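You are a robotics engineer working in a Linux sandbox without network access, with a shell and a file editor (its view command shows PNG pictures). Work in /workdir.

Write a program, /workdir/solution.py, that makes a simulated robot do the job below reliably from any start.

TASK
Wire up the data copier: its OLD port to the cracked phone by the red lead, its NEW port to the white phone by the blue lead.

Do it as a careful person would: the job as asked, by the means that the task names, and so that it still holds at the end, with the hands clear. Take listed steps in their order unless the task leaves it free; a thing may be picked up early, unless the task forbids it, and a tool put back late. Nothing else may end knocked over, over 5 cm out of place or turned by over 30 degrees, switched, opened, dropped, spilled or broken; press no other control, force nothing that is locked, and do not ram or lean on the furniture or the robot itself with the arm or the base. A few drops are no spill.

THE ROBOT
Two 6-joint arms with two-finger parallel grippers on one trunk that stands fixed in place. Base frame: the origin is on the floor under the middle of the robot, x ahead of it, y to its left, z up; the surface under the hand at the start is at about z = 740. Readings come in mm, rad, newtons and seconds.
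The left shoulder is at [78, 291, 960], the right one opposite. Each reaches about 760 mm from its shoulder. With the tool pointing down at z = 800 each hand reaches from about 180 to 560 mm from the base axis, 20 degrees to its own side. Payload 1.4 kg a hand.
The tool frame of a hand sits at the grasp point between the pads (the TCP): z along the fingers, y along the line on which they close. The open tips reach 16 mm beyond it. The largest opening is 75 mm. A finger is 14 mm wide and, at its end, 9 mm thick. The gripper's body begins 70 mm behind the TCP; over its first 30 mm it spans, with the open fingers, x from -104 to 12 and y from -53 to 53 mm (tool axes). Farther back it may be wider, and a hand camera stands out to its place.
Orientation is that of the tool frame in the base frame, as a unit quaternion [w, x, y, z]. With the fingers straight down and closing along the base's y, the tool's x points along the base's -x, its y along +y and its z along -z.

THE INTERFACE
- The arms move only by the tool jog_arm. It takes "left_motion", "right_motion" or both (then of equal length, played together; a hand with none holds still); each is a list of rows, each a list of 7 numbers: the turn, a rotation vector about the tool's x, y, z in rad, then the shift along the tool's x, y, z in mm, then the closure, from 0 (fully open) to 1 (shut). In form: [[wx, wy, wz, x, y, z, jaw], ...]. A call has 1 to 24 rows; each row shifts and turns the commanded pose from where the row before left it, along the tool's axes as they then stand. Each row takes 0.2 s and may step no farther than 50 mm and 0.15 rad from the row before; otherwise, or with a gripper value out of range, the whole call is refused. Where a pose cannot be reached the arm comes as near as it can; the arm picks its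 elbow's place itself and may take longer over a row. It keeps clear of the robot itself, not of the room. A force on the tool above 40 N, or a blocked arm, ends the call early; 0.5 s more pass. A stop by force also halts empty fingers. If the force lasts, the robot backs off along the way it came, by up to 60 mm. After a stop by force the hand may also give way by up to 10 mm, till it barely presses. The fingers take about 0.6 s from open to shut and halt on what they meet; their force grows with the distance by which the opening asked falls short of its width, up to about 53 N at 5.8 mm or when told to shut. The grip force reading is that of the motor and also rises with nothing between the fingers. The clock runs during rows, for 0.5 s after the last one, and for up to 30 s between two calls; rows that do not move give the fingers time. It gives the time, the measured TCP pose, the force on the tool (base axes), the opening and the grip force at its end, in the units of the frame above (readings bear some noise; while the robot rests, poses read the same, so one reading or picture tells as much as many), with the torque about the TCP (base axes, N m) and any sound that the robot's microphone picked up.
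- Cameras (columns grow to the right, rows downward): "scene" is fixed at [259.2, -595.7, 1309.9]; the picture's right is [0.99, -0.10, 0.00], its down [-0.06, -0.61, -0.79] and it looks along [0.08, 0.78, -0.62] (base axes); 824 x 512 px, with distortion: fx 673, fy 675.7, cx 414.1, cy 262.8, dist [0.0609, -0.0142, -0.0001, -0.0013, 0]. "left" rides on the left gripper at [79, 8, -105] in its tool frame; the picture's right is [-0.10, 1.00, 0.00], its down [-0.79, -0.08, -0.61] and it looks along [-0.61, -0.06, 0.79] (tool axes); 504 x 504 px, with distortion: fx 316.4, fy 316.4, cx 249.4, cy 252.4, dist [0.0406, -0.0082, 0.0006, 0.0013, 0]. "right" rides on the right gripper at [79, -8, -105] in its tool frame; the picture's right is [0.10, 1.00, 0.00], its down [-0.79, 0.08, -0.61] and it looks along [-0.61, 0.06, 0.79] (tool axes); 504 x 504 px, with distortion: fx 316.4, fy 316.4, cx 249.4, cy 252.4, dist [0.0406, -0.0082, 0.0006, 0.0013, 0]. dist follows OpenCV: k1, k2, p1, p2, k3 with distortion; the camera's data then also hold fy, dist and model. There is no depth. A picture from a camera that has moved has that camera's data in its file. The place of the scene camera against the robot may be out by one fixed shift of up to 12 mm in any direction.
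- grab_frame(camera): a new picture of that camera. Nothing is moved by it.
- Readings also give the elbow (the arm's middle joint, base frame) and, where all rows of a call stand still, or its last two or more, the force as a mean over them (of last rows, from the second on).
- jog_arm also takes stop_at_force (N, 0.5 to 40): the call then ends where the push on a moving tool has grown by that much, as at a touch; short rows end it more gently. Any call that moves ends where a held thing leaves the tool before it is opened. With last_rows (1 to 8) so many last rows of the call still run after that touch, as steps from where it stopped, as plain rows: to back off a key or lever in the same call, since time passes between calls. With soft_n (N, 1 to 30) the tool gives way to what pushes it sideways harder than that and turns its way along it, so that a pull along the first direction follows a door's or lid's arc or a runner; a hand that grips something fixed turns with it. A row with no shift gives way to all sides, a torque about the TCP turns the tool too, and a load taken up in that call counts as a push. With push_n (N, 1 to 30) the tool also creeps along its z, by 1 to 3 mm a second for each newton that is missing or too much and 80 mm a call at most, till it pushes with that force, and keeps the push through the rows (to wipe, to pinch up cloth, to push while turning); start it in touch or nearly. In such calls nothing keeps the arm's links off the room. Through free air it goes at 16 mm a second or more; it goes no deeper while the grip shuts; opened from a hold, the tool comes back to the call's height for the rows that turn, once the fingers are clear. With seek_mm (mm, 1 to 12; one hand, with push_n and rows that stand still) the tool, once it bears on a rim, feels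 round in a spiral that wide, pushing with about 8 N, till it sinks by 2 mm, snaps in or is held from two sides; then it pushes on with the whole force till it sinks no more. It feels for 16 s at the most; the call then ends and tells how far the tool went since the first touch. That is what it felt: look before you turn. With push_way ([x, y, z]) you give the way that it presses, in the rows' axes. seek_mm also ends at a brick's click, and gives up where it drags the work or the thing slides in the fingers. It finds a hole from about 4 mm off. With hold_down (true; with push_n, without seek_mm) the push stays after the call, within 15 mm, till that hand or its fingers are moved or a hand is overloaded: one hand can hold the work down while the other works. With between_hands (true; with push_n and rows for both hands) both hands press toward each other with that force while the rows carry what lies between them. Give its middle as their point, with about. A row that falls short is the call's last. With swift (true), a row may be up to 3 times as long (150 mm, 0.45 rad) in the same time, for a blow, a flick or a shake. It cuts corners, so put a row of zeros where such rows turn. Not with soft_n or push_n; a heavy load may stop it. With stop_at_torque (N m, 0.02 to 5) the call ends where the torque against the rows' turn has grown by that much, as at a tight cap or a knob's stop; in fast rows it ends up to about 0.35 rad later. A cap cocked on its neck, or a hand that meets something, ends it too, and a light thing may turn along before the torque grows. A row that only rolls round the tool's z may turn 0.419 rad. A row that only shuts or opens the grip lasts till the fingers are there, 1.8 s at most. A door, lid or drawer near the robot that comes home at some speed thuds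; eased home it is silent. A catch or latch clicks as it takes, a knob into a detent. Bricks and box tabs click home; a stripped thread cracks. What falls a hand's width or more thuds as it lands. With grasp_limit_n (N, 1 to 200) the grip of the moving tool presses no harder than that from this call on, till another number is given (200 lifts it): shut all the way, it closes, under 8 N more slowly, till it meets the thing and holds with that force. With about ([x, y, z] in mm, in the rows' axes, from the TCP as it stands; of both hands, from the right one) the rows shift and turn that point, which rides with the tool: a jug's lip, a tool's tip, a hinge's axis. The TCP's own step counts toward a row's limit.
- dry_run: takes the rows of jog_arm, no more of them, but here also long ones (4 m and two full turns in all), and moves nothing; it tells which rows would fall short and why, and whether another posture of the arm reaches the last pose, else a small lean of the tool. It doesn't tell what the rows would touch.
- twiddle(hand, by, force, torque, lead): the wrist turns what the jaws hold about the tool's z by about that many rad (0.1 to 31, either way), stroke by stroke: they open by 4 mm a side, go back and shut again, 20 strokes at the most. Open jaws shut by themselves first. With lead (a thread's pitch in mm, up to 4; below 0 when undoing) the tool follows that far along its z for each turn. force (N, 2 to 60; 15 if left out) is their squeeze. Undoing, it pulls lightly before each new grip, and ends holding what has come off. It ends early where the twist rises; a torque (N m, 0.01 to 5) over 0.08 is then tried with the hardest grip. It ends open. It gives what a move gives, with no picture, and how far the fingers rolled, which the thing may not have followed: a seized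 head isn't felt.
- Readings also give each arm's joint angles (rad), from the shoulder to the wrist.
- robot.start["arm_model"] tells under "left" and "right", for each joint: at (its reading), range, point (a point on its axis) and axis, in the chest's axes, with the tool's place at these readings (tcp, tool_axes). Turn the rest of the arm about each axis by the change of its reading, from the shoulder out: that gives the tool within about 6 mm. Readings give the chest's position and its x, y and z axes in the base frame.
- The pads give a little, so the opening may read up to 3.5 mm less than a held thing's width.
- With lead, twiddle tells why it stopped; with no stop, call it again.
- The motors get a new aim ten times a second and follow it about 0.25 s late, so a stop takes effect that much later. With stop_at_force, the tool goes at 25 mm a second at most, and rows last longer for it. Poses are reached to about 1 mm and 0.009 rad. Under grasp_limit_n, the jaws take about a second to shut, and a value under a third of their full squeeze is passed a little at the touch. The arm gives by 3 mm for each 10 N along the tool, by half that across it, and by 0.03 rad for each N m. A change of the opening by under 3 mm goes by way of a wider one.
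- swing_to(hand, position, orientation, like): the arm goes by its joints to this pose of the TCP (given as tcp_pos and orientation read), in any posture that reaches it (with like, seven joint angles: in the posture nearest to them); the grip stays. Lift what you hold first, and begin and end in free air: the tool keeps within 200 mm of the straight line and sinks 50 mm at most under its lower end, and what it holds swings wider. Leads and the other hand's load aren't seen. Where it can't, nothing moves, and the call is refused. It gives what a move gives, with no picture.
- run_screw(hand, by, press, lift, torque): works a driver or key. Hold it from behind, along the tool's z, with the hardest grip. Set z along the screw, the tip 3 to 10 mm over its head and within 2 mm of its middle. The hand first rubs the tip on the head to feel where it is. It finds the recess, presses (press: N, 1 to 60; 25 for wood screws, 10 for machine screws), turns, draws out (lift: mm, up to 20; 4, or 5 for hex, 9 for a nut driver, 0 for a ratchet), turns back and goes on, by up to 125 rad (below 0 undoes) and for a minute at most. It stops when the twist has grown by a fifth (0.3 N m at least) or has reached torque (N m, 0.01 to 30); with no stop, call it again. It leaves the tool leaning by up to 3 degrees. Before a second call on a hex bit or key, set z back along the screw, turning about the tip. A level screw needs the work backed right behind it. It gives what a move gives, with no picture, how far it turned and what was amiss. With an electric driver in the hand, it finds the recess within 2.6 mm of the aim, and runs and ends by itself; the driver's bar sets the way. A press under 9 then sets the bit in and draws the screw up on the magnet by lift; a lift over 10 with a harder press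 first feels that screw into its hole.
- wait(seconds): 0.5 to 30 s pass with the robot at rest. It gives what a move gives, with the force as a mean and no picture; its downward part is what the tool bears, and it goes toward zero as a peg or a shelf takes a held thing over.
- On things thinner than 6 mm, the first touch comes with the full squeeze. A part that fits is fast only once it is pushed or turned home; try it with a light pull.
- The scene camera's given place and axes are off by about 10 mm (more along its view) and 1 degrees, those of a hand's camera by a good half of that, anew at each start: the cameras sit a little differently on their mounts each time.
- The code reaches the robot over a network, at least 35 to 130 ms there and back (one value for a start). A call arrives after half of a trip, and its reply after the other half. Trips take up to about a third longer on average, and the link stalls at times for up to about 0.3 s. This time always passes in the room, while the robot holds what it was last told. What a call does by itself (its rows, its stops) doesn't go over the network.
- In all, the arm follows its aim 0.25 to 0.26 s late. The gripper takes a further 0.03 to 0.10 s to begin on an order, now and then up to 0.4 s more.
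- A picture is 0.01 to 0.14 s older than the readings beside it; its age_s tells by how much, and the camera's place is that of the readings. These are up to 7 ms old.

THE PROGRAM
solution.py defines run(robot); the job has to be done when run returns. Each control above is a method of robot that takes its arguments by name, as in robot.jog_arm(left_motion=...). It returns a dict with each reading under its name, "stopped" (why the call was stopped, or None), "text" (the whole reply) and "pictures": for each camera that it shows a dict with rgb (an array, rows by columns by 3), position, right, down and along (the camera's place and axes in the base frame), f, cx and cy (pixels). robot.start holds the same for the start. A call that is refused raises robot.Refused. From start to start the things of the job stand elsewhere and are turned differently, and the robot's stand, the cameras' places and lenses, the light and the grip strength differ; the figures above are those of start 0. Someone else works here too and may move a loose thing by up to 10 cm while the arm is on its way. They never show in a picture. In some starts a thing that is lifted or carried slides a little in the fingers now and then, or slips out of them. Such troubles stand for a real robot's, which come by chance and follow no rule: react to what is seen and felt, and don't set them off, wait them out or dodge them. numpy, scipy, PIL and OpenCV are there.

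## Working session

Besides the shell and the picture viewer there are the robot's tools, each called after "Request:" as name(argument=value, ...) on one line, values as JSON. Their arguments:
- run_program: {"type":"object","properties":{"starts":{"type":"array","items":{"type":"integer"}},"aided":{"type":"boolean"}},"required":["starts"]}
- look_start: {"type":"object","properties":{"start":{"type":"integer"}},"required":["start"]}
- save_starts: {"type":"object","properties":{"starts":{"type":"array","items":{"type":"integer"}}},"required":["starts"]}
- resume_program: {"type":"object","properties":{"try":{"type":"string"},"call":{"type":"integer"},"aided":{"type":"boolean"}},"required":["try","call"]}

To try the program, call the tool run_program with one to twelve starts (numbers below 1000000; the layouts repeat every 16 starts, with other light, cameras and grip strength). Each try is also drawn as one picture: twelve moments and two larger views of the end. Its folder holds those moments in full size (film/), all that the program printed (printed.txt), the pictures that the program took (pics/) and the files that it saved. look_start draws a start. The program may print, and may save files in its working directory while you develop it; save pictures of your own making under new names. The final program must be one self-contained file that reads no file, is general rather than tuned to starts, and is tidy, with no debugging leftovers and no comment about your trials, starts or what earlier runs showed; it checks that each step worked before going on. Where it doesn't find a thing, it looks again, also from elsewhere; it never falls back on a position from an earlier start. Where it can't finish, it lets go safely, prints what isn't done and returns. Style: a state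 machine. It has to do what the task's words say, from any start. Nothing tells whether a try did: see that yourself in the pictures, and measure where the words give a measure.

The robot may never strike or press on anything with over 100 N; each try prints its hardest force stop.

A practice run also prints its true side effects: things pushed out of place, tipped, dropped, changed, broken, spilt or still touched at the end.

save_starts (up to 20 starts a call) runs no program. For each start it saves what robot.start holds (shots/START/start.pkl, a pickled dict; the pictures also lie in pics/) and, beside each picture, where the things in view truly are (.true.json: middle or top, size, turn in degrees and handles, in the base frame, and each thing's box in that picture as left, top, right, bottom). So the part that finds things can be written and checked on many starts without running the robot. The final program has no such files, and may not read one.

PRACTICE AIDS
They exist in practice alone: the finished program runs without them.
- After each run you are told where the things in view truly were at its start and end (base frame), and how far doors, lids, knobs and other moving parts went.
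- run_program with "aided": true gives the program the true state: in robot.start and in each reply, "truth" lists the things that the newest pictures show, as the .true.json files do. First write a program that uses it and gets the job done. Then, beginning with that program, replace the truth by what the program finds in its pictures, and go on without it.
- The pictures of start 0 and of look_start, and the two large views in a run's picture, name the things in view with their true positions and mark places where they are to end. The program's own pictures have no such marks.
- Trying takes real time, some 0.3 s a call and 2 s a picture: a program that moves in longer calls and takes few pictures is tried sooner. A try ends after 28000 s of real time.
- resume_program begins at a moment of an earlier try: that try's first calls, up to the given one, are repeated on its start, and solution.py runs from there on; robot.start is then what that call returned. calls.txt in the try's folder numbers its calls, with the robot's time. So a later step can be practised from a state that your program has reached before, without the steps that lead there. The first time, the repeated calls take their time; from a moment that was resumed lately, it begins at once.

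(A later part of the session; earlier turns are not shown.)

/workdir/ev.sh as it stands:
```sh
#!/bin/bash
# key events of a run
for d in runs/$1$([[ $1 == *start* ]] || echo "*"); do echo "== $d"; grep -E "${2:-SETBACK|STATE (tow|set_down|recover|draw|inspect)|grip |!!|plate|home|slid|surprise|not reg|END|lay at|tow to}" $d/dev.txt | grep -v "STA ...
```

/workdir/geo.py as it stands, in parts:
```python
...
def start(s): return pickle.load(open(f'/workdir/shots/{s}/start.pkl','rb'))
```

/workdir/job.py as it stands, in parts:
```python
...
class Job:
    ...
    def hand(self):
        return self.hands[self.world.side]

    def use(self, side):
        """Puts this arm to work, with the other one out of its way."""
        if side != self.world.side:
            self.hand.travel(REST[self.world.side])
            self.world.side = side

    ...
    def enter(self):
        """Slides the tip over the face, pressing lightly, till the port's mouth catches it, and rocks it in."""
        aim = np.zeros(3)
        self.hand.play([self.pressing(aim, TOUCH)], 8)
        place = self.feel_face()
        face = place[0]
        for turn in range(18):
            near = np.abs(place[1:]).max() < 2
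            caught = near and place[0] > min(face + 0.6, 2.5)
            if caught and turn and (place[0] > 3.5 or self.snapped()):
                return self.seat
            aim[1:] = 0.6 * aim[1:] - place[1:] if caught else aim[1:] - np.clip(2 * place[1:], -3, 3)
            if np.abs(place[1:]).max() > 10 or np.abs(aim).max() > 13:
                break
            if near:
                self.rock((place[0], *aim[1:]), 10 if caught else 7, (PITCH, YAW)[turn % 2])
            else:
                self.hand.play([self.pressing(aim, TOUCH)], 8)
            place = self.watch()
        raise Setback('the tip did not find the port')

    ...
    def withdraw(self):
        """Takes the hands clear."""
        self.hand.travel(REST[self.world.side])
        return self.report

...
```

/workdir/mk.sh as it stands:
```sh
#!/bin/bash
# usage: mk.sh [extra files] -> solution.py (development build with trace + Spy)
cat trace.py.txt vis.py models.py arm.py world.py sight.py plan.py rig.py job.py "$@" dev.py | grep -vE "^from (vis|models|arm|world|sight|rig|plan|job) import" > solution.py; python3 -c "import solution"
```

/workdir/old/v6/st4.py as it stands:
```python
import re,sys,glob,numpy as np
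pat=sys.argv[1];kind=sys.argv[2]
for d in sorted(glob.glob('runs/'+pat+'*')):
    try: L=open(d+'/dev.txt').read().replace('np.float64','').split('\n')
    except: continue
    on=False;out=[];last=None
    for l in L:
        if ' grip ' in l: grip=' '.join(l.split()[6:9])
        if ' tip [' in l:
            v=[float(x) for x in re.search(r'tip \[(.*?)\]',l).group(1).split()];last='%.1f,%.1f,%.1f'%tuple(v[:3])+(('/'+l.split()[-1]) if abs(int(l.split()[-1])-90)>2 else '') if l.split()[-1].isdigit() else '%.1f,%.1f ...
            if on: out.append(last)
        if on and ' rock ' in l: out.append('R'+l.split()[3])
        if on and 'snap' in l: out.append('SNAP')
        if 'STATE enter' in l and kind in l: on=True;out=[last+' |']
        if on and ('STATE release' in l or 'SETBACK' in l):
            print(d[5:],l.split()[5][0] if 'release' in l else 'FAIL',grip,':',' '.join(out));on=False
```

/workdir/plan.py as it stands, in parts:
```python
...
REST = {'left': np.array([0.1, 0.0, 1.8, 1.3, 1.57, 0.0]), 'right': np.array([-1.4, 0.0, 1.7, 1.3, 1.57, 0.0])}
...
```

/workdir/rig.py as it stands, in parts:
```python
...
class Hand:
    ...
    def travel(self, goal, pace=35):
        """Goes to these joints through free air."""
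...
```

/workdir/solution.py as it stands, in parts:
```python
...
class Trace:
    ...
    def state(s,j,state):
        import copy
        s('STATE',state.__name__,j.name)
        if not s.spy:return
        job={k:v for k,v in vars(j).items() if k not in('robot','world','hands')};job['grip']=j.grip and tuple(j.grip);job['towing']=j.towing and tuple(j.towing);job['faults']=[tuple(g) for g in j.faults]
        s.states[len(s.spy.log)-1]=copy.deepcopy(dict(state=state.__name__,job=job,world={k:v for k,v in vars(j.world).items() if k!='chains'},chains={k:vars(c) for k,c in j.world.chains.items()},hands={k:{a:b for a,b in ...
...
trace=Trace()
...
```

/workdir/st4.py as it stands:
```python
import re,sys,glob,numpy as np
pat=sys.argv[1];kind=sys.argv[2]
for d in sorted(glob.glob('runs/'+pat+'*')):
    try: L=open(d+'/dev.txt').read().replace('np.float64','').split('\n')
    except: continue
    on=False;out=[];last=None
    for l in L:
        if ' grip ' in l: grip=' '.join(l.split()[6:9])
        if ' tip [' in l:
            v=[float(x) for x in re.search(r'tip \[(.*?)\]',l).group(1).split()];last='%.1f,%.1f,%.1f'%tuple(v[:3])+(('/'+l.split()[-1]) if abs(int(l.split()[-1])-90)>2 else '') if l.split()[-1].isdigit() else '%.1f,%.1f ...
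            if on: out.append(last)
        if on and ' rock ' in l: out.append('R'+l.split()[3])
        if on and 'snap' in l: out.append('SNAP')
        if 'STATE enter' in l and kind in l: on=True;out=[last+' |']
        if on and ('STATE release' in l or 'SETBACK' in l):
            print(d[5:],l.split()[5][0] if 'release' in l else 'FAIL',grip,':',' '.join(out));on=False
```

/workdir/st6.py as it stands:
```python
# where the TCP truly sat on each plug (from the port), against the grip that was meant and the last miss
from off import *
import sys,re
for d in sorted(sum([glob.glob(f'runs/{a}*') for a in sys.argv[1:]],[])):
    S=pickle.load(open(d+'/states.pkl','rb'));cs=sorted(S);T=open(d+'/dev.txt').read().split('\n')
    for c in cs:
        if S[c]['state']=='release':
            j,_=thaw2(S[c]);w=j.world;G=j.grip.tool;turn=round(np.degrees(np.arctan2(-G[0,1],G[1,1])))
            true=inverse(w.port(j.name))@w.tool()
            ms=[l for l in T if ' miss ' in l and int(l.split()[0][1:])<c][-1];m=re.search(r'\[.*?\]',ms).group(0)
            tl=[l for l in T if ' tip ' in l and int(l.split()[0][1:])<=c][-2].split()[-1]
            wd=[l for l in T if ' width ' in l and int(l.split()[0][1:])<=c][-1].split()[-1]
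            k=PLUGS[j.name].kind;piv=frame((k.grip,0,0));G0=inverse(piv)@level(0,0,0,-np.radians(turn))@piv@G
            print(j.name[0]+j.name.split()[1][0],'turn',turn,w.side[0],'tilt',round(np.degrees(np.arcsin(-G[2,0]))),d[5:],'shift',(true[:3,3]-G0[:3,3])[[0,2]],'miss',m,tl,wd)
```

Request:
run_program(starts=[167,329,490,651,812,974,1122,1284,1453,1615], aided=true)

```text
start 167: the program ran to its end; ended at 316 s after 175 calls; force stops 0; side effects: none; picture: runs/028_start167/film.png
truly, at the start (base frame, mm): red data lead middle [539.0, 39.0, 742.0]; wide red plug middle [529.0, -77.0, 744.0], turned -133.0 degrees; small red plug middle [650.0, 20.0, 744.0], turned -151.0 degrees; blue data lead middle [232.0, -106.0, 739.0]; wide blue plug middle [343.0, -70.0, 744.0], turned -124.0 degrees; small blue plug middle [275.0, -209.0, 744.0], turned -106.0 degrees; mailer left inner wall middle [199.0, -373.0, 741.0], turned to 0.0 degrees (shut 90.0, open 0.0); mailer left wall top middle [175.0, -398.0, 741.0], turned to 0.0 degrees (shut 90.0, open 0.0); mailer left outer wall middle [149.0, -424.0, 741.0], turned to -0.0 degrees (shut 90.0, open 0.0)
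truly, at the end (base frame, mm): red data lead middle [488.0, -49.0, 764.0]; wide red plug middle [493.0, -165.0, 779.0], turned -135.0 degrees; small red plug middle [601.0, -57.0, 774.0], turned -135.0 degrees; blue data lead middle [332.0, -205.0, 762.0]; wide blue plug middle [448.0, -210.0, 779.0], turned -135.0 degrees; small blue plug middle [340.0, -318.0, 774.0], turned -135.0 degrees; mailer back wall middle [120.0, -579.0, 741.0], turned to -0.0 degrees (shut 90.0, open 0.0); mailer middle [57.0, -516.0, 741.0], turned -135.0 degrees; mailer left back ear middle [203.0, -493.0, 741.0], turned to 0.0 degrees (shut 90.0, open 0.0); mailer lid middle [181.0, -641.0, 741.0], turned to -0.0 degrees (shut 90.0, open 0.0); mailer left outer wall middle [149.0, -424.0, 741.0], turned to -0.0 degrees (shut 90.0, open 0.0); mailer right back ear middle [34.0, -663.0, 741.0], turned to 0.0 degrees (shut 90.0, open 0.0); mailer left lid wing middle [260.0, -563.0, 741.0], turned to 0.0 degrees (shut 90.0, open 0.0); mailer front wall middle [-6.0, -453.0, 741.0], turned to 0.0 degrees (shut 90.0, open 0.0); mailer right outer wall middle [-36.0, -609.0, 741.0], turned to -0.0 degrees (shut 90.0, open 0.0); mailer left wall top middle [175.0, -398.0, 741.0], turned to 0.0 degrees (shut 90.0, open 0.0)
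truly, parts that move: mailer left inner wall turns from 90 (shut) to 0 (open) degrees: 0 at the start, 0 to 0 on the way, 0 at the end; mailer left wall top turns from 90 (shut) to 0 (open) degrees: 0 at the start, 0 to 0 on the way, 0 at the end; mailer left outer wall turns from 90 (shut) to 0 (open) degrees: -0 at the start, -0 to -0 on the way, -0 at the end; mailer left lid wing turns from 90 (shut) to 0 (open) degrees: 0 at the start, 0 to 0 on the way, 0 at the end; mailer front wall turns from 90 (shut) to 0 (open) degrees: 0 at the start, 0 to 0 on the way, 0 at the end; mailer lid turns from 90 (shut) to 0 (open) degrees: -0 at the start, -0 to -0 on the way, -0 at the end; mailer tuck flap turns from 90 (shut) to 0 (open) degrees: -0 at the start, -0 to -0 on the way, -0 at the end; mailer back wall turns from 90 (shut) to 0 (open) degrees: -0 at the start, -0 to -0 on the way, -0 at the end
All four plugs are home.

start 329: the program ran to its end; ended at 340 s after 179 calls; force stops 0; side effects: none; picture: runs/028_start329/film.png
truly, at the start (base frame, mm): red data lead middle [449.0, 81.0, 742.0]; wide red plug middle [516.0, -14.0, 744.0], turned -93.0 degrees; small red plug middle [546.0, 138.0, 744.0], turned -111.0 degrees; blue data lead middle [259.0, -77.0, 742.0]; wide blue plug middle [360.0, -20.0, 744.0], turned -112.0 degrees; small blue plug middle [323.0, -170.0, 744.0], turned -94.0 degrees; mailer left inner wall middle [199.0, -303.0, 741.0], turned to 0.0 degrees (shut 90.0, open 0.0); mailer left wall top middle [174.0, -328.0, 741.0], turned to 0.0 degrees (shut 90.0, open 0.0); mailer left outer wall middle [149.0, -353.0, 741.0], turned to -0.0 degrees (shut 90.0, open 0.0); mailer left back ear middle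 [203.0, -423.0, 741.0], turned to 0.0 degrees (shut 90.0, open 0.0)
truly, at the end (base frame, mm): red data lead middle [488.0, 21.0, 764.0]; wide red plug middle [493.0, -94.0, 779.0], turned -135.0 degrees; small red plug middle [601.0, 14.0, 774.0], turned -135.0 degrees; blue data lead middle [332.0, -134.0, 764.0]; wide blue plug middle [447.0, -139.0, 780.0], turned -135.0 degrees; small blue plug middle [340.0, -248.0, 774.0], turned -135.0 degrees; mailer back wall middle [120.0, -509.0, 741.0], turned to -0.0 degrees (shut 90.0, open 0.0); mailer lid middle [181.0, -570.0, 741.0], turned to -0.0 degrees (shut 90.0, open 0.0); mailer right back ear middle [34.0, -592.0, 741.0], turned to 0.0 degrees (shut 90.0, open 0.0); mailer right lid wing middle [103.0, -649.0, 741.0], turned to 0.0 degrees (shut 90.0, open 0.0); mailer middle [56.0, -445.0, 741.0], turned -135.0 degrees; mailer left back ear middle [203.0, -423.0, 741.0], turned to 0.0 degrees (shut 90.0, open 0.0); mailer left lid wing middle [260.0, -492.0, 741.0], turned to 0.0 degrees (shut 90.0, open 0.0); mailer tuck flap middle [240.0, -630.0, 741.0], turned to -0.0 degrees (shut 90.0, open 0.0); mailer right outer wall middle [-36.0, -538.0, 741.0], turned to -0.0 degrees (shut 90.0, open 0.0); mailer left outer wall middle [149.0, -353.0, 741.0], turned to -0.0 degrees (shut 90.0, open 0.0)
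truly, parts that move: mailer left inner wall turns from 90 (shut) to 0 (open) degrees: 0 at the start, 0 to 0 on the way, 0 at the end; mailer left wall top turns from 90 (shut) to 0 (open) degrees: 0 at the start, 0 to 0 on the way, 0 at the end; mailer left outer wall turns from 90 (shut) to 0 (open) degrees: -0 at the start, -0 to -0 on the way, -0 at the end; mailer left back ear turns from 90 (shut) to 0 (open) degrees: 0 at the start, 0 to 0 on the way, 0 at the end; mailer left lid wing turns from 90 (shut) to 0 (open) degrees: 0 at the start, 0 to 0 on the way, 0 at the end; mailer back wall turns from 90 (shut) to 0 (open) degrees: -0 at the start, -0 to -0 on the way, -0 at the end; mailer lid turns from 90 (shut) to 0 (open) degrees: -0 at the start, -0 to -0 on the way, -0 at the end; mailer tuck flap turns from 90 (shut) to 0 (open) degrees: -0 at the start, -0 to -0 on the way, -0 at the end
All four plugs are home.

start 490: the program ran to its end; ended at 352 s after 183 calls; force stops 0; side effects: none; picture: runs/028_start490/film.png
truly, at the start (base frame, mm): red data lead middle [505.0, 217.0, 742.0]; wide red plug middle [435.0, 124.0, 744.0], turned -165.0 degrees; small red plug middle [589.0, 143.0, 744.0], turned 177.0 degrees; blue data lead middle [236.0, -19.0, 742.0]; wide blue plug middle [351.0, -32.0, 744.0], turned -148.0 degrees; small blue plug middle [233.0, -132.0, 744.0], turned -130.0 degrees; mailer left inner wall middle [199.0, -232.0, 741.0], turned to 0.0 degrees (shut 90.0, open 0.0)
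truly, at the end (base frame, mm): red data lead middle [488.0, 92.0, 762.0]; wide red plug middle [493.0, -23.0, 779.0], turned -135.0 degrees; small red plug middle [601.0, 85.0, 774.0], turned -135.0 degrees; blue data lead middle [332.0, -64.0, 763.0]; wide blue plug middle [448.0, -69.0, 779.0], turned -135.0 degrees; small blue plug middle [339.0, -177.0, 773.0], turned -135.0 degrees; mailer right lid wing middle [103.0, -578.0, 741.0], turned to 0.0 degrees (shut 90.0, open 0.0); mailer lid middle [181.0, -500.0, 741.0], turned to -0.0 degrees (shut 90.0, open 0.0); mailer right back ear middle [34.0, -522.0, 741.0], turned to 0.0 degrees (shut 90.0, open 0.0); mailer back wall middle [120.0, -438.0, 741.0], turned to -0.0 degrees (shut 90.0, open 0.0); mailer tuck flap middle [240.0, -559.0, 741.0], turned to -0.0 degrees (shut 90.0, open 0.0); mailer leaflet middle [314.0, -703.0, 873.0], turned -135.0 degrees; mailer right outer wall middle [-36.0, -467.0, 741.0], turned to -0.0 degrees (shut 90.0, open 0.0); mailer right wall top middle [-62.0, -493.0, 741.0], turned to 0.0 degrees (shut 90.0, open 0.0); mailer left lid wing middle [260.0, -421.0, 741.0], turned to 0.0 degrees (shut 90.0, open 0.0); mailer right inner wall middle [-86.0, -518.0, 741.0], turned to 0.0 degrees (shut 90.0, open 0.0)
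truly, parts that move: mailer left inner wall turns from 90 (shut) to 0 (open) degrees: 0 at the start, 0 to 0 on the way, 0 at the end; mailer left wall top turns from 90 (shut) to 0 (open) degrees: 0 at the start, 0 to 0 on the way, 0 at the end; mailer left outer wall turns from 90 (shut) to 0 (open) degrees: -0 at the start, -0 to -0 on the way, -0 at the end; mailer left back ear turns from 90 (shut) to 0 (open) degrees: 0 at the start, 0 to 0 on the way, 0 at the end; mailer left lid wing turns from 90 (shut) to 0 (open) degrees: 0 at the start, 0 to 0 on the way, 0 at the end; mailer back wall turns from 90 (shut) to 0 (open) degrees: -0 at the start, -0 to -0 on the way, -0 at the end; mailer lid turns from 90 (shut) to 0 (open) degrees: -0 at the start, -0 to -0 on the way, -0 at the end; mailer tuck flap turns from 90 (shut) to 0 (open) degrees: -0 at the start, -0 to -0 on the way, -0 at the end
All four plugs are home.

start 651: the program ran to its end; ended at 353 s after 173 calls; force stops 0; side effects: none; picture: runs/028_start651/film.png
truly, at the start (base frame, mm): red data lead middle [460.0, 132.0, 742.0]; wide red plug middle [458.0, 16.0, 744.0], turned -129.0 degrees; small red plug middle [572.0, 121.0, 744.0], turned -147.0 degrees; blue data lead middle [260.0, -58.0, 742.0]; wide blue plug middle [370.0, -94.0, 744.0], turned -160.0 degrees; small blue plug middle [234.0, -167.0, 744.0], turned -142.0 degrees; mailer left inner wall middle [199.0, -232.0, 741.0], turned to 0.0 degrees (shut 90.0, open 0.0); mailer left wall top middle [175.0, -257.0, 741.0], turned to 0.0 degrees (shut 90.0, open 0.0); mailer left outer wall middle [149.0, -282.0, 741.0], turned to -0.0 degrees (shut 90.0, open 0.0); mailer left back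 ear middle [203.0, -352.0, 741.0], turned to 0.0 degrees (shut 90.0, open 0.0); mailer left front ear middle [79.0, -228.0, 741.0], turned to -0.0 degrees (shut 90.0, open 0.0); mailer left lid wing middle [260.0, -421.0, 741.0], turned to 0.0 degrees (shut 90.0, open 0.0); mailer middle [56.0, -375.0, 741.0], turned -135.0 degrees; mailer back wall middle [120.0, -438.0, 741.0], turned to -0.0 degrees (shut 90.0, open 0.0)
truly, at the end (base frame, mm): red data lead middle [488.0, 92.0, 761.0]; wide red plug middle [493.0, -23.0, 779.0], turned -135.0 degrees; small red plug middle [601.0, 85.0, 774.0], turned -135.0 degrees; blue data lead middle [332.0, -63.0, 764.0]; wide blue plug middle [448.0, -68.0, 779.0], turned -135.0 degrees; small blue plug middle [340.0, -177.0, 774.0], turned -135.0 degrees; mailer right lid wing middle [103.0, -578.0, 741.0], turned to 0.0 degrees (shut 90.0, open 0.0); mailer right back ear middle [34.0, -522.0, 741.0], turned to 0.0 degrees (shut 90.0, open 0.0); mailer lid middle [181.0, -500.0, 741.0], turned to -0.0 degrees (shut 90.0, open 0.0); mailer back wall middle [120.0, -438.0, 741.0], turned to -0.0 degrees (shut 90.0, open 0.0); mailer tuck flap middle [240.0, -559.0, 741.0], turned to -0.0 degrees (shut 90.0, open 0.0); mailer leaflet middle [314.0, -703.0, 873.0], turned -135.0 degrees; mailer right outer wall middle [-36.0, -467.0, 741.0], turned to -0.0 degrees (shut 90.0, open 0.0); mailer right wall top middle [-62.0, -493.0, 741.0], turned to 0.0 degrees (shut 90.0, open 0.0); mailer middle [56.0, -375.0, 741.0], turned -135.0 degrees; mailer right inner wall middle [-86.0, -518.0, 741.0], turned to 0.0 degrees (shut 90.0, open 0.0)
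truly, parts that move: mailer left inner wall turns from 90 (shut) to 0 (open) degrees: 0 at the start, 0 to 0 on the way, 0 at the end; mailer left wall top turns from 90 (shut) to 0 (open) degrees: 0 at the start, 0 to 0 on the way, 0 at the end; mailer left outer wall turns from 90 (shut) to 0 (open) degrees: -0 at the start, -0 to -0 on the way, -0 at the end; mailer left back ear turns from 90 (shut) to 0 (open) degrees: 0 at the start, 0 to 0 on the way, 0 at the end; mailer left front ear turns from 90 (shut) to 0 (open) degrees: -0 at the start, -0 to -0 on the way, -0 at the end; mailer left lid wing turns from 90 (shut) to 0 (open) degrees: 0 at the start, 0 to 0 on the way, 0 at the end; mailer back wall turns from 90 (shut) to 0 (open) degrees: -0 at the start, -0 to -0 on the way, -0 at the end; mailer lid turns from 90 (shut) to 0 (open) degrees: -0 at the start, -0 to -0 on the way, -0 at the end
All four plugs are home.

start 812: the program ran to its end; ended at 334 s after 171 calls; force stops 0; side effects: none; picture: runs/028_start812/film.png
truly, at the start (base frame, mm): red data lead middle [488.0, 168.0, 742.0]; wide red plug middle [427.0, 70.0, 744.0], turned -160.0 degrees; small red plug middle [578.0, 102.0, 744.0], turned -178.0 degrees; blue data lead middle [226.0, -46.0, 742.0]; wide blue plug middle [317.0, 26.0, 744.0], turned -103.0 degrees; small blue plug middle [303.0, -128.0, 744.0], turned -85.0 degrees; mailer left inner wall middle [164.0, -267.0, 741.0], turned to 0.0 degrees (shut 90.0, open 0.0); mailer left wall top middle [139.0, -292.0, 741.0], turned to 0.0 degrees (shut 90.0, open 0.0); mailer left outer wall middle [114.0, -317.0, 741.0], turned to -0.0 degrees (shut 90.0, open 0.0)
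truly, at the end (base frame, mm): red data lead middle [453.0, 57.0, 763.0]; wide red plug middle [457.0, -59.0, 779.0], turned -135.0 degrees; small red plug middle [566.0, 49.0, 774.0], turned -135.0 degrees; blue data lead middle [297.0, -99.0, 763.0]; wide blue plug middle [412.0, -104.0, 779.0], turned -135.0 degrees; small blue plug middle [304.0, -212.0, 774.0], turned -135.0 degrees; mailer lid middle [146.0, -535.0, 741.0], turned to -0.0 degrees (shut 90.0, open 0.0); mailer right lid wing middle [68.0, -614.0, 741.0], turned to 0.0 degrees (shut 90.0, open 0.0); mailer back wall middle [84.0, -473.0, 741.0], turned to -0.0 degrees (shut 90.0, open 0.0); mailer tuck flap middle [205.0, -594.0, 741.0], turned to -0.0 degrees (shut 90.0, open 0.0); mailer right back ear middle [-2.0, -557.0, 741.0], turned to 0.0 degrees (shut 90.0, open 0.0); mailer leaflet middle [278.0, -738.0, 873.0], turned -135.0 degrees; mailer left lid wing middle [225.0, -456.0, 741.0], turned to 0.0 degrees (shut 90.0, open 0.0); mailer right outer wall middle [-71.0, -503.0, 741.0], turned to -0.0 degrees (shut 90.0, open 0.0); mailer right wall top middle [-97.0, -528.0, 741.0], turned to 0.0 degrees (shut 90.0, open 0.0); mailer right inner wall middle [-122.0, -553.0, 741.0], turned to 0.0 degrees (shut 90.0, open 0.0)
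truly, parts that move: mailer left inner wall turns from 90 (shut) to 0 (open) degrees: 0 at the start, 0 to 0 on the way, 0 at the end; mailer left wall top turns from 90 (shut) to 0 (open) degrees: 0 at the start, 0 to 0 on the way, 0 at the end; mailer left outer wall turns from 90 (shut) to 0 (open) degrees: -0 at the start, -0 to -0 on the way, -0 at the end; mailer left back ear turns from 90 (shut) to 0 (open) degrees: 0 at the start, 0 to 0 on the way, 0 at the end; mailer back wall turns from 90 (shut) to 0 (open) degrees: -0 at the start, -0 to -0 on the way, -0 at the end; mailer lid turns from 90 (shut) to 0 (open) degrees: -0 at the start, -0 to -0 on the way, -0 at the end; mailer right lid wing turns from 90 (shut) to 0 (open) degrees: 0 at the start, 0 to 0 on the way, 0 at the end; mailer tuck flap turns from 90 (shut) to 0 (open) degrees: -0 at the start, -0 to -0 on the way, -0 at the end
All four plugs are home.

start 974: the program ran to its end; ended at 355 s after 189 calls; force stops 0; side effects: none; picture: runs/028_start974/film.png
truly, at the start (base frame, mm): red data lead middle [393.0, 143.0, 742.0]; wide red plug middle [399.0, 27.0, 744.0], turned -125.0 degrees; small red plug middle [505.0, 140.0, 744.0], turned -143.0 degrees; blue data lead middle [258.0, -70.0, 742.0]; wide blue plug middle [373.0, -52.0, 744.0], turned -133.0 degrees; small blue plug middle [284.0, -179.0, 744.0], turned -115.0 degrees; mailer left inner wall middle [199.0, -232.0, 741.0], turned to 0.0 degrees (shut 90.0, open 0.0); mailer left wall top middle [175.0, -257.0, 741.0], turned to 0.0 degrees (shut 90.0, open 0.0); mailer left outer wall middle [149.0, -282.0, 741.0], turned to -0.0 degrees (shut 90.0, open 0.0)
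truly, at the end (base frame, mm): red data lead middle [488.0, 92.0, 762.0]; wide red plug middle [493.0, -23.0, 779.0], turned -135.0 degrees; small red plug middle [601.0, 85.0, 774.0], turned -135.0 degrees; blue data lead middle [332.0, -64.0, 764.0]; wide blue plug middle [448.0, -69.0, 779.0], turned -135.0 degrees; small blue plug middle [340.0, -177.0, 774.0], turned -135.0 degrees; mailer right lid wing middle [103.0, -578.0, 741.0], turned to 0.0 degrees (shut 90.0, open 0.0); mailer lid middle [181.0, -500.0, 741.0], turned to -0.0 degrees (shut 90.0, open 0.0); mailer right back ear middle [34.0, -522.0, 741.0], turned to 0.0 degrees (shut 90.0, open 0.0); mailer back wall middle [120.0, -438.0, 741.0], turned to -0.0 degrees (shut 90.0, open 0.0); mailer tuck flap middle [240.0, -559.0, 741.0], turned to -0.0 degrees (shut 90.0, open 0.0); mailer leaflet middle [314.0, -703.0, 873.0], turned -135.0 degrees; mailer right outer wall middle [-36.0, -467.0, 741.0], turned to -0.0 degrees (shut 90.0, open 0.0); mailer right wall top middle [-62.0, -493.0, 741.0], turned to 0.0 degrees (shut 90.0, open 0.0); mailer left lid wing middle [260.0, -421.0, 741.0], turned to 0.0 degrees (shut 90.0, open 0.0); mailer right inner wall middle [-86.0, -518.0, 741.0], turned to 0.0 degrees (shut 90.0, open 0.0)
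truly, parts that move: mailer left inner wall turns from 90 (shut) to 0 (open) degrees: 0 at the start, 0 to 0 on the way, 0 at the end; mailer left wall top turns from 90 (shut) to 0 (open) degrees: 0 at the start, 0 to 0 on the way, 0 at the end; mailer left outer wall turns from 90 (shut) to 0 (open) degrees: -0 at the start, -0 to -0 on the way, -0 at the end; mailer left back ear turns from 90 (shut) to 0 (open) degrees: 0 at the start, 0 to 0 on the way, 0 at the end; mailer left lid wing turns from 90 (shut) to 0 (open) degrees: 0 at the start, 0 to 0 on the way, 0 at the end; mailer back wall turns from 90 (shut) to 0 (open) degrees: -0 at the start, -0 to -0 on the way, -0 at the end; mailer lid turns from 90 (shut) to 0 (open) degrees: -0 at the start, -0 to -0 on the way, -0 at the end; mailer tuck flap turns from 90 (shut) to 0 (open) degrees: -0 at the start, -0 to -0 on the way, -0 at the end
All four plugs are home.

start 1122: the program ran to its end; ended at 487 s after 226 calls; force stops 0; side effects: none; picture: runs/028_start1122/film.png
truly, at the start (base frame, mm): red data lead middle [417.0, 81.0, 742.0]; wide red plug middle [427.0, -35.0, 744.0], turned -123.0 degrees; small red plug middle [529.0, 82.0, 744.0], turned -141.0 degrees; blue data lead middle [194.0, 8.0, 740.0]; wide blue plug middle [309.0, 16.0, 745.0], turned -137.0 degrees; small blue plug middle [211.0, -103.0, 744.0], turned -119.0 degrees; mailer left inner wall middle [129.0, -303.0, 741.0], turned to 0.0 degrees (shut 90.0, open 0.0)
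truly, at the end (base frame, mm): red data lead middle [417.0, 21.0, 763.0]; wide red plug middle [422.0, -94.0, 779.0], turned -134.0 degrees; small red plug middle [531.0, 14.0, 774.0], turned -135.0 degrees; blue data lead middle [261.0, -134.0, 763.0]; wide blue plug middle [377.0, -139.0, 779.0], turned -135.0 degrees; small blue plug middle [269.0, -248.0, 774.0], turned -135.0 degrees; mailer lid middle [111.0, -570.0, 741.0], turned to -0.0 degrees (shut 90.0, open 0.0); mailer back wall middle [49.0, -509.0, 741.0], turned to -0.0 degrees (shut 90.0, open 0.0); mailer tuck flap middle [170.0, -630.0, 741.0], turned to -0.0 degrees (shut 90.0, open 0.0); mailer left lid wing middle [189.0, -492.0, 741.0], turned to 0.0 degrees (shut 90.0, open 0.0); mailer right lid wing middle [32.0, -649.0, 741.0], turned to 0.0 degrees (shut 90.0, open 0.0); mailer left back ear middle [133.0, -423.0, 741.0], turned to 0.0 degrees (shut 90.0, open 0.0); mailer right back ear middle [-37.0, -592.0, 741.0], turned to 0.0 degrees (shut 90.0, open 0.0); mailer leaflet middle [243.0, -773.0, 873.0], turned -135.0 degrees; mailer middle [-14.0, -445.0, 741.0], turned -135.0 degrees; mailer right outer wall middle [-107.0, -538.0, 741.0], turned to -0.0 degrees (shut 90.0, open 0.0)
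truly, parts that move: mailer left inner wall turns from 90 (shut) to 0 (open) degrees: 0 at the start, 0 to 0 on the way, 0 at the end; mailer left wall top turns from 90 (shut) to 0 (open) degrees: 0 at the start, 0 to 0 on the way, 0 at the end; mailer left back ear turns from 90 (shut) to 0 (open) degrees: 0 at the start, 0 to 0 on the way, 0 at the end; mailer left lid wing turns from 90 (shut) to 0 (open) degrees: 0 at the start, 0 to 0 on the way, 0 at the end; mailer tuck flap turns from 90 (shut) to 0 (open) degrees: -0 at the start, -0 to -0 on the way, -0 at the end; mailer lid turns from 90 (shut) to 0 (open) degrees: -0 at the start, -0 to -0 on the way, -0 at the end; mailer left outer wall turns from 90 (shut) to 0 (open) degrees: -0 at the start, -0 to -0 on the way, -0 at the end; mailer back wall turns from 90 (shut) to 0 (open) degrees: -0 at the start, -0 to -0 on the way, -0 at the end
All four plugs are home.

start 1284: the program ran to its end; ended at 524 s after 260 calls; force stops 0; side effects: none; picture: runs/028_start1284/film.png
truly, at the start (base frame, mm): red data lead middle [335.0, 49.0, 742.0]; wide red plug middle [340.0, -67.0, 744.0], turned -126.0 degrees; small red plug middle [447.0, 45.0, 744.0], turned -144.0 degrees; blue data lead middle [142.0, -157.0, 742.0]; wide blue plug middle [252.0, -119.0, 744.0], turned -123.0 degrees; small blue plug middle [187.0, -260.0, 744.0], turned -105.0 degrees; mailer left inner wall middle [129.0, -303.0, 741.0], turned to 0.0 degrees (shut 90.0, open 0.0)
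truly, at the end (base frame, mm): red data lead middle [417.0, 21.0, 762.0]; small red plug middle [531.0, 14.0, 774.0], turned -135.0 degrees; blue data lead middle [261.0, -134.0, 764.0]; small blue plug middle [269.0, -248.0, 774.0], turned -135.0 degrees; mailer lid middle [111.0, -570.0, 741.0], turned to -0.0 degrees (shut 90.0, open 0.0); mailer back wall middle [49.0, -509.0, 741.0], turned to -0.0 degrees (shut 90.0, open 0.0); mailer left lid wing middle [189.0, -492.0, 741.0], turned to 0.0 degrees (shut 90.0, open 0.0); mailer tuck flap middle [170.0, -630.0, 741.0], turned to -0.0 degrees (shut 90.0, open 0.0); mailer left back ear middle [133.0, -423.0, 741.0], turned to 0.0 degrees (shut 90.0, open 0.0); mailer right lid wing middle [32.0, -649.0, 741.0], turned to 0.0 degrees (shut 90.0, open 0.0); mailer middle [-14.0, -445.0, 741.0], turned -135.0 degrees; mailer right back ear middle [-37.0, -592.0, 741.0], turned to 0.0 degrees (shut 90.0, open 0.0); mailer leaflet middle [243.0, -773.0, 873.0], turned -135.0 degrees; mailer left outer wall middle [78.0, -353.0, 741.0], turned to -0.0 degrees (shut 90.0, open 0.0); mailer left wall top middle [104.0, -328.0, 741.0], turned to 0.0 degrees (shut 90.0, open 0.0); mailer right outer wall middle [-107.0, -538.0, 741.0], turned to -0.0 degrees (shut 90.0, open 0.0)
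truly, parts that move: mailer left inner wall turns from 90 (shut) to 0 (open) degrees: 0 at the start, 0 to 0 on the way, 0 at the end; mailer left wall top turns from 90 (shut) to 0 (open) degrees: 0 at the start, 0 to 0 on the way, 0 at the end; mailer left outer wall turns from 90 (shut) to 0 (open) degrees: -0 at the start, -0 to -0 on the way, -0 at the end; mailer left back ear turns from 90 (shut) to 0 (open) degrees: 0 at the start, 0 to 0 on the way, 0 at the end; mailer left lid wing turns from 90 (shut) to 0 (open) degrees: 0 at the start, 0 to 0 on the way, 0 at the end; mailer lid turns from 90 (shut) to 0 (open) degrees: -0 at the start, -0 to -0 on the way, -0 at the end; mailer tuck flap turns from 90 (shut) to 0 (open) degrees: -0 at the start, -0 to -0 on the way, -0 at the end; mailer back wall turns from 90 (shut) to 0 (open) degrees: -0 at the start, -0 to -0 on the way, -0 at the end
small blue plug: the tip did not find the port
All four plugs are home.

start 1453: the program ran to its end; ended at 349 s after 186 calls; force stops 0; side effects: none; picture: runs/028_start1453/film.png
truly, at the start (base frame, mm): red data lead middle [471.0, 98.0, 742.0]; wide red plug middle [462.0, -18.0, 744.0], turned -133.0 degrees; small red plug middle [582.0, 80.0, 744.0], turned -151.0 degrees; blue data lead middle [247.0, -48.0, 742.0]; wide blue plug middle [362.0, -61.0, 744.0], turned -148.0 degrees; small blue plug middle [243.0, -160.0, 744.0], turned -130.0 degrees; mailer left inner wall middle [129.0, -303.0, 741.0], turned to 0.0 degrees (shut 90.0, open 0.0)
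truly, at the end (base frame, mm): red data lead middle [417.0, 21.0, 763.0]; wide red plug middle [422.0, -94.0, 779.0], turned -135.0 degrees; small red plug middle [531.0, 14.0, 774.0], turned -135.0 degrees; blue data lead middle [261.0, -135.0, 761.0]; wide blue plug middle [377.0, -139.0, 779.0], turned -135.0 degrees; small blue plug middle [269.0, -248.0, 774.0], turned -135.0 degrees; mailer lid middle [111.0, -570.0, 741.0], turned to -0.0 degrees (shut 90.0, open 0.0); mailer back wall middle [49.0, -509.0, 741.0], turned to -0.0 degrees (shut 90.0, open 0.0); mailer right lid wing middle [32.0, -649.0, 741.0], turned to 0.0 degrees (shut 90.0, open 0.0); mailer tuck flap middle [170.0, -630.0, 741.0], turned to -0.0 degrees (shut 90.0, open 0.0); mailer right back ear middle [-37.0, -592.0, 741.0], turned to 0.0 degrees (shut 90.0, open 0.0); mailer left lid wing middle [189.0, -492.0, 741.0], turned to 0.0 degrees (shut 90.0, open 0.0); mailer left back ear middle [133.0, -423.0, 741.0], turned to 0.0 degrees (shut 90.0, open 0.0); mailer leaflet middle [243.0, -773.0, 873.0], turned -135.0 degrees; mailer right outer wall middle [-107.0, -538.0, 741.0], turned to -0.0 degrees (shut 90.0, open 0.0); mailer right wall top middle [-132.0, -563.0, 741.0], turned to 0.0 degrees (shut 90.0, open 0.0)
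truly, parts that move: mailer left inner wall turns from 90 (shut) to 0 (open) degrees: 0 at the start, 0 to 0 on the way, 0 at the end; mailer left back ear turns from 90 (shut) to 0 (open) degrees: 0 at the start, 0 to 0 on the way, 0 at the end; mailer left lid wing turns from 90 (shut) to 0 (open) degrees: 0 at the start, 0 to 0 on the way, 0 at the end; mailer lid turns from 90 (shut) to 0 (open) degrees: -0 at the start, -0 to -0 on the way, -0 at the end; mailer tuck flap turns from 90 (shut) to 0 (open) degrees: -0 at the start, -0 to -0 on the way, -0 at the end; mailer back wall turns from 90 (shut) to 0 (open) degrees: -0 at the start, -0 to -0 on the way, -0 at the end; mailer right lid wing turns from 90 (shut) to 0 (open) degrees: 0 at the start, 0 to 0 on the way, 0 at the end; mailer left outer wall turns from 90 (shut) to 0 (open) degrees: -0 at the start, -0 to -0 on the way, -0 at the end
All four plugs are home.

start 1615: the program ran to its end; ended at 474 s after 223 calls; force stops 0; side effects: none; picture: runs/028_start1615/film.png
truly, at the start (base frame, mm): red data lead middle [352.0, 43.0, 742.0]; wide red plug middle [359.0, -73.0, 744.0], turned -125.0 degrees; small red plug middle [464.0, 40.0, 744.0], turned -143.0 degrees; blue data lead middle [202.0, -135.0, 742.0]; wide blue plug middle [317.0, -118.0, 744.0], turned -133.0 degrees; small blue plug middle [227.0, -244.0, 744.0], turned -115.0 degrees
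truly, at the end (base frame, mm): blue data lead middle [261.0, -135.0, 760.0]; small blue plug middle [269.0, -248.0, 774.0], turned -135.0 degrees; mailer lid middle [111.0, -570.0, 741.0], turned to -0.0 degrees (shut 90.0, open 0.0); mailer back wall middle [49.0, -509.0, 741.0], turned to -0.0 degrees (shut 90.0, open 0.0); mailer left lid wing middle [189.0, -492.0, 741.0], turned to 0.0 degrees (shut 90.0, open 0.0); mailer tuck flap middle [170.0, -630.0, 741.0], turned to -0.0 degrees (shut 90.0, open 0.0); mailer right lid wing middle [32.0, -649.0, 741.0], turned to 0.0 degrees (shut 90.0, open 0.0); mailer left back ear middle [133.0, -423.0, 741.0], turned to 0.0 degrees (shut 90.0, open 0.0); mailer right back ear middle [-37.0, -592.0, 741.0], turned to 0.0 degrees (shut 90.0, open 0.0); mailer middle [-14.0, -445.0, 741.0], turned -135.0 degrees; mailer leaflet middle [243.0, -773.0, 873.0], turned -135.0 degrees; mailer left outer wall middle [78.0, -353.0, 741.0], turned to -0.0 degrees (shut 90.0, open 0.0); mailer right outer wall middle [-107.0, -538.0, 741.0], turned to -0.0 degrees (shut 90.0, open 0.0); mailer left wall top middle [104.0, -328.0, 741.0], turned to 0.0 degrees (shut 90.0, open 0.0); mailer right wall top middle [-132.0, -563.0, 741.0], turned to 0.0 degrees (shut 90.0, open 0.0); mailer left inner wall middle [129.0, -303.0, 741.0], turned to 0.0 degrees (shut 90.0, open 0.0)
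truly, parts that move: mailer left inner wall turns from 90 (shut) to 0 (open) degrees: 0 at the start, 0 to 0 on the way, 0 at the end; mailer left back ear turns from 90 (shut) to 0 (open) degrees: 0 at the start, 0 to 0 on the way, 0 at the end; mailer left lid wing turns from 90 (shut) to 0 (open) degrees: 0 at the start, 0 to 0 on the way, 0 at the end; mailer tuck flap turns from 90 (shut) to 0 (open) degrees: -0 at the start, -0 to -0 on the way, -0 at the end; mailer lid turns from 90 (shut) to 0 (open) degrees: -0 at the start, -0 to -0 on the way, -0 at the end; mailer back wall turns from 90 (shut) to 0 (open) degrees: -0 at the start, -0 to -0 on the way, -0 at the end; mailer left outer wall turns from 90 (shut) to 0 (open) degrees: -0 at the start, -0 to -0 on the way, -0 at the end; mailer left wall top turns from 90 (shut) to 0 (open) degrees: 0 at the start, 0 to 0 on the way, 0 at the end
All four plugs are home.
```

```bash
cd /workdir
./ev.sh 028 "SETBACK|turn -?[1-9]|slid|lay at|tow to|stopped|blocked|not reg|out of reach|surprise" | cut -c1-120; python3 st4.py 028_start1284 "small blue"; python3 st6.py 028 | grep "^wb" | grep -v "turn 0"
```

```text
== runs/028_start1122
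c104 p48   tow to [-174.5  257.2   75.  -150.1  -39.8    4. ]
c106 p49   lay at [ -60.  -152.     4.5   -0.     0.   -25. ]
c129 p58   tow to [-30.9 192.4  75.  -90.2 -99.7   4. ]
c132 p59   lay at [-185.    48.     4.5   -0.     0.    -0. ]
c143 p63   grip small blue plug right tilt 8 turn -27 open 32 tow False [ -92.  -84. -182.   52.]
== runs/028_start1284
c93 p43   grip wide blue plug left tilt 28 turn -27 open 36 tow True [-103. -103.  -51. -244.]
c104 p48   tow to [ -47.  178.   75.  -50. -120.    4.]
c107 p49   lay at [-185.   -32.     4.5   -0.     0.   -45. ]
c154 p70 SETBACK the tip did not find the port
c205 p93   lay at [-95.  -32.    4.5  -0.    0.   -0. ]
== runs/028_start1453
c19 p8   lay at [-160.     8.     4.5    0.    -0.   -25. ]
c43 p18   slid [ 1.   0.3  2.4 -0.  -0.1 -0. ]
c106 p48   grip small blue plug right tilt 8 turn -27 open 32 tow False [ -99. -123. -157.   12.]
c145 p66   grip wide blue plug right tilt 28 turn 15 open 36 tow False [-146.   39.   -2. -185.]
== runs/028_start1615
c98 p45   tow to [-106.6  172.6   75.   -49.9 -119.9    4. ]
c100 p46   lay at [-185.   -32.     4.5    0.     0.   -25. ]
c122 p55   lay at [ -95.2 -105.1    4.     0.     0.   -24.9]
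c133 p59   grip small blue plug right tilt 4 turn -27 open 32 tow False [-105.  -99. -175.   11.]
c176 p79   grip wide blue plug left tilt 34 turn 27 open 36 tow False [-171.   42.   -1. -185.]
== runs/028_start167
c89 p41   grip small blue plug right tilt 4 turn -15 open 32 tow False [-125. -148. -173.   -6.]
== runs/028_start329
c95 p43   !! right hand out of reach, approached as far as the arm can: row 2 (row 2: the arm would meet the robot's bod
c97 p44   !! right hand out of reach, approached as far as the arm can: row 1 (row 1: the arm would meet the robot's bod
== runs/028_start490
c87 p40   grip small blue plug right tilt 4 turn -27 open 32 tow False [-107. -227.  -94.  -78.]
== runs/028_start651
c89 p41   grip small blue plug right tilt 8 turn -15 open 32 tow False [ -82. -254.  -37. -111.]
== runs/028_start812
c124 p57   grip wide blue plug left tilt 28 turn -27 open 36 tow False [-162.    3.   -1. -185.]
== runs/028_start974
c99 p46   grip small blue plug right tilt 8 turn -15 open 32 tow False [ -39. -221.  -65.  -73.]
028_start1284 FAIL right tilt -8 : -5.7,-2.0,-1.1 | 2.9,2.9,-1.3/93 1.8,2.3,0.9 1.8,2.4,1.2 1.7,2.4,1.4 1.6,2.5,1.6
028_start1284 b right tilt -8 : -6.8,-1.0,1.0 | 2.4,1.3,0.6 R7 2.0,1.1,1.0 R7 2.6,1.0,1.1 R10 3.6,0.8,1.0/87 R12 5.1,0.3,1.2 SNAP R14 7.7,0.0,1.1 R14 7.7,0.0,1.2/87
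wb turn 15 r tilt 28 028_start1453 shift [-1.5  1.4] miss [-0.  -1.4  1. ] 92 15.6
wb turn 27 l tilt 34 028_start1615 shift [-7.  -0.6] miss [ 1.4 -0.  -0.6] 93 15.3
wb turn -27 l tilt 28 028_start812 shift [0.9 0.7] miss [-0.2  0.1  0.3] 90 15.5
```

View /workdir/runs/028_start1615/film.png

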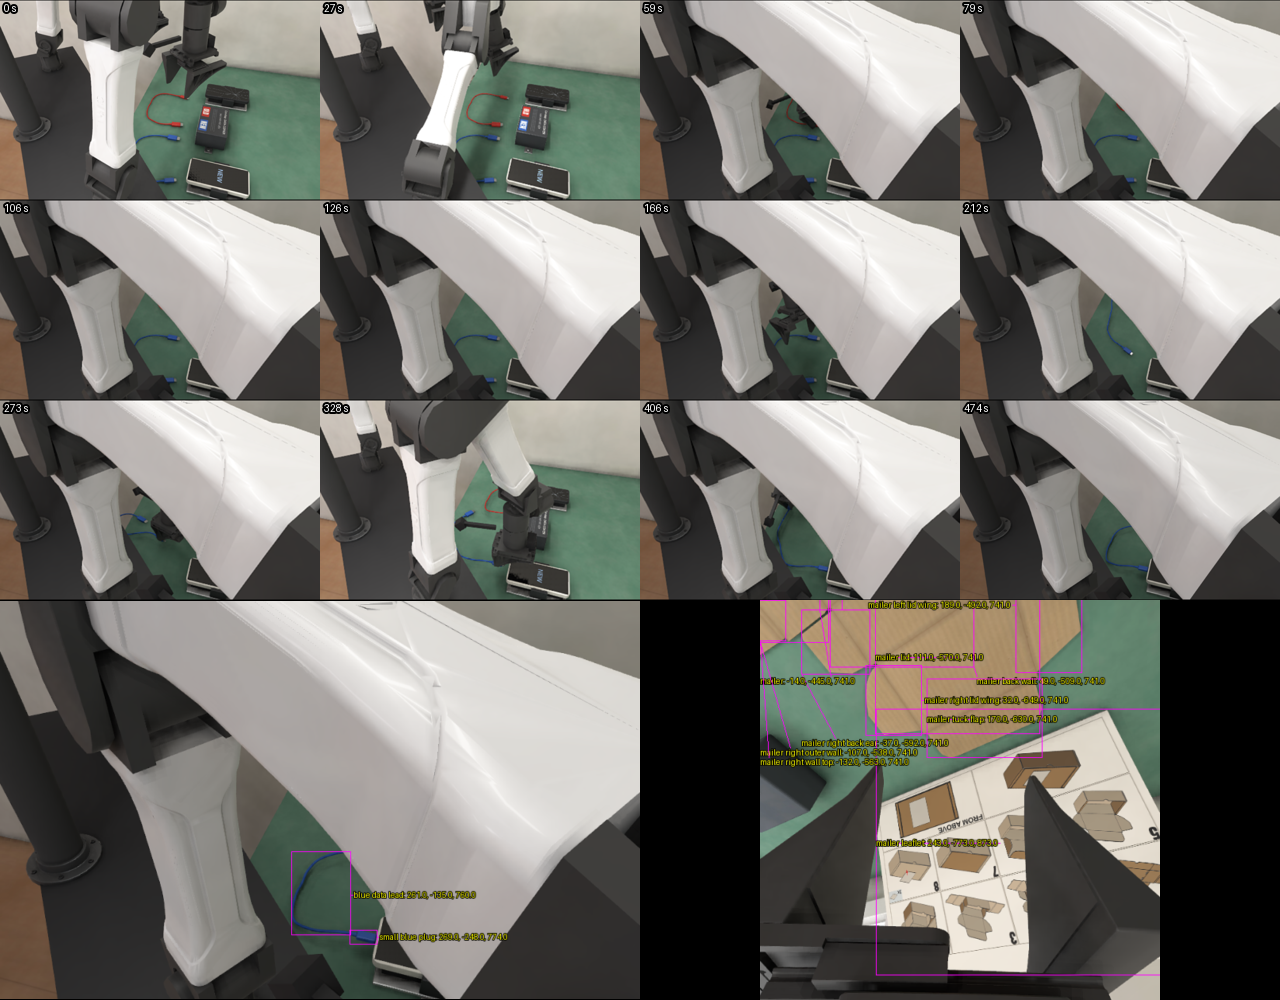

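```bash
cd /workdir && cat runs/02[78]*/dev.txt | sed 's/np.float64//g' | grep " tip " | sed -E 's/.* ([0-9.]+) ([0-9.]+) F.*/\1 \2/' | python3 -c "
import sys,numpy as np
v=np.array([l.split() for l in sys.stdin],float);print(len(v),np.percentile(v,[0,.5,2,5,25,50],axis=0).T.round(2))"
grep -h "hand \|copier\|phone \|plate" runs/028*/dev.txt | sed 's/np.float64//g' | awk '{print $3,$4,$5,$6}' | grep -E "^(hand|copier)" | cut -c1-16 | sort | awk '{printf "%s; ",$0}'
python3 - <<'EOF'
s=open('/workdir/job.py').read()
s=s.replace('''        """Takes the hands clear."""
        self.hand.travel(REST[self.world.side])
''','''        """Takes the hands clear, back to where they began."""
        self.use('right')
        for side in ('right', 'left'):
            self.hands[side].jaw = 0.0
            self.hands[side].travel(self.world.chains[side].zero)
''')
s=s.replace("""np.abs(aim).max() > 13:
                break
            if near:
""","""np.abs(aim).max() > 16:
                break
            if near or np.abs(aim).max() > 7:
""")
open('/workdir/job.py','w').write(s)
EOF
cat > fault.py <<'EOF'
# dev only: drops and slides the held plug on purpose, to exercise the recovery
import zlib
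class Faulty:
    def __init__(s,robot):
        s.r=robot;s.start=robot.start;s.Refused=robot.Refused;s.rng=np.random.default_rng(zlib.crc32(str(robot.start['left_tcp_pos']).encode()));s.drops=0;s.slides=0
    def __getattr__(s,n):return getattr(s.r,n)
    def jog_arm(s,**k):
        (key,rows),=k.items()
        if len(rows)>=7 and all(r[6]==1 for r in rows) and np.linalg.norm(np.array(rows)[:,3:6],axis=1).sum()>90 and trace.current in('carry','tow','set_down'):
            u=s.rng.random();cut=int(s.rng.integers(2,len(rows)))
            if u<.4 and s.drops<3:
                s.drops+=1;trace('  FAULT drop',cut,len(rows))
                r=s.r.jog_arm(**{key:rows[:cut]+[[0]*6+[.3]]*3+[[0]*6+[1]]*3});r['stopped']='injected';return r
            if u<.65:
                trace('  FAULT slide');s.r.jog_arm(**k,grasp_limit_n=1);return s.r.jog_arm(**{key:[[0]*6+[1]]*2},grasp_limit_n=200)
        return s.r.jog_arm(**k)
_run=run
def run(robot):
    _run(robot.__class__.__name__=='Spy' and Faulty(robot) or robot)
EOF
sed -i "s/        s('STATE',state.__name__,j.name)/        s('STATE',state.__name__,j.name);s.current=state.__name__/" trace.py.txt; ./mk.sh fault.py
```

```text
copier 0.75  ; copier 0.75  ; copier 0.8  ; copier 0.8  ; copier 0.81  ; copier 0.81  ; copier 0.81  ; copier 0.82  ; copier 0.83  ; copier 0.83  ; hand left 0.91 [; hand left 0.94 [; hand left 0.97 [; hand left 0.97 [; hand left 0.98 [; hand left 0.98 [; hand left 0.98 [; hand left 0.99 [; hand left 0.99 [; hand left 0.99 [; hand right 0.79 ; hand right 0.79 ; hand right 0.8 [; hand right 0.85 ; hand right 0.89 ; hand right 0.9 [; hand right 0.93 ; hand right 0.94 ; hand right 0.96 ; hand right 0.97 ; Traceback (most recent call last):
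  File "<string>", line 3, in <module>
    v=np.array([l.split() for l in sys.stdin],float);print(len(v),np.percentile(v,[0,.5,2,5,25,50],axis=0).T.round(2))
ValueError: setting an array element with a sequence. The requested array has an inhomogeneous shape after 1 dimensions. The detected shape was (803,) + inhomogeneous part.
```

```bash
cd /workdir && cat runs/02[78]*/dev.txt | sed 's/np.float64//g' | grep " tip \[" | sed -E 's/.* \(?([0-9.]+)\)? \(?([0-9.]+)\)? F.*/\1 \2/' | python3 -c "
import sys,numpy as np
v=np.array([l.split() for l in sys.stdin],float);print(len(v),np.percentile(v,[0,.5,2,5,25,50],axis=0).T.round(2).tolist())"
```

```text
802 [[0.67, 0.71, 0.78, 0.8, 0.86, 0.89], [0.61, 0.61, 0.65, 0.69, 0.8, 0.84]]
```

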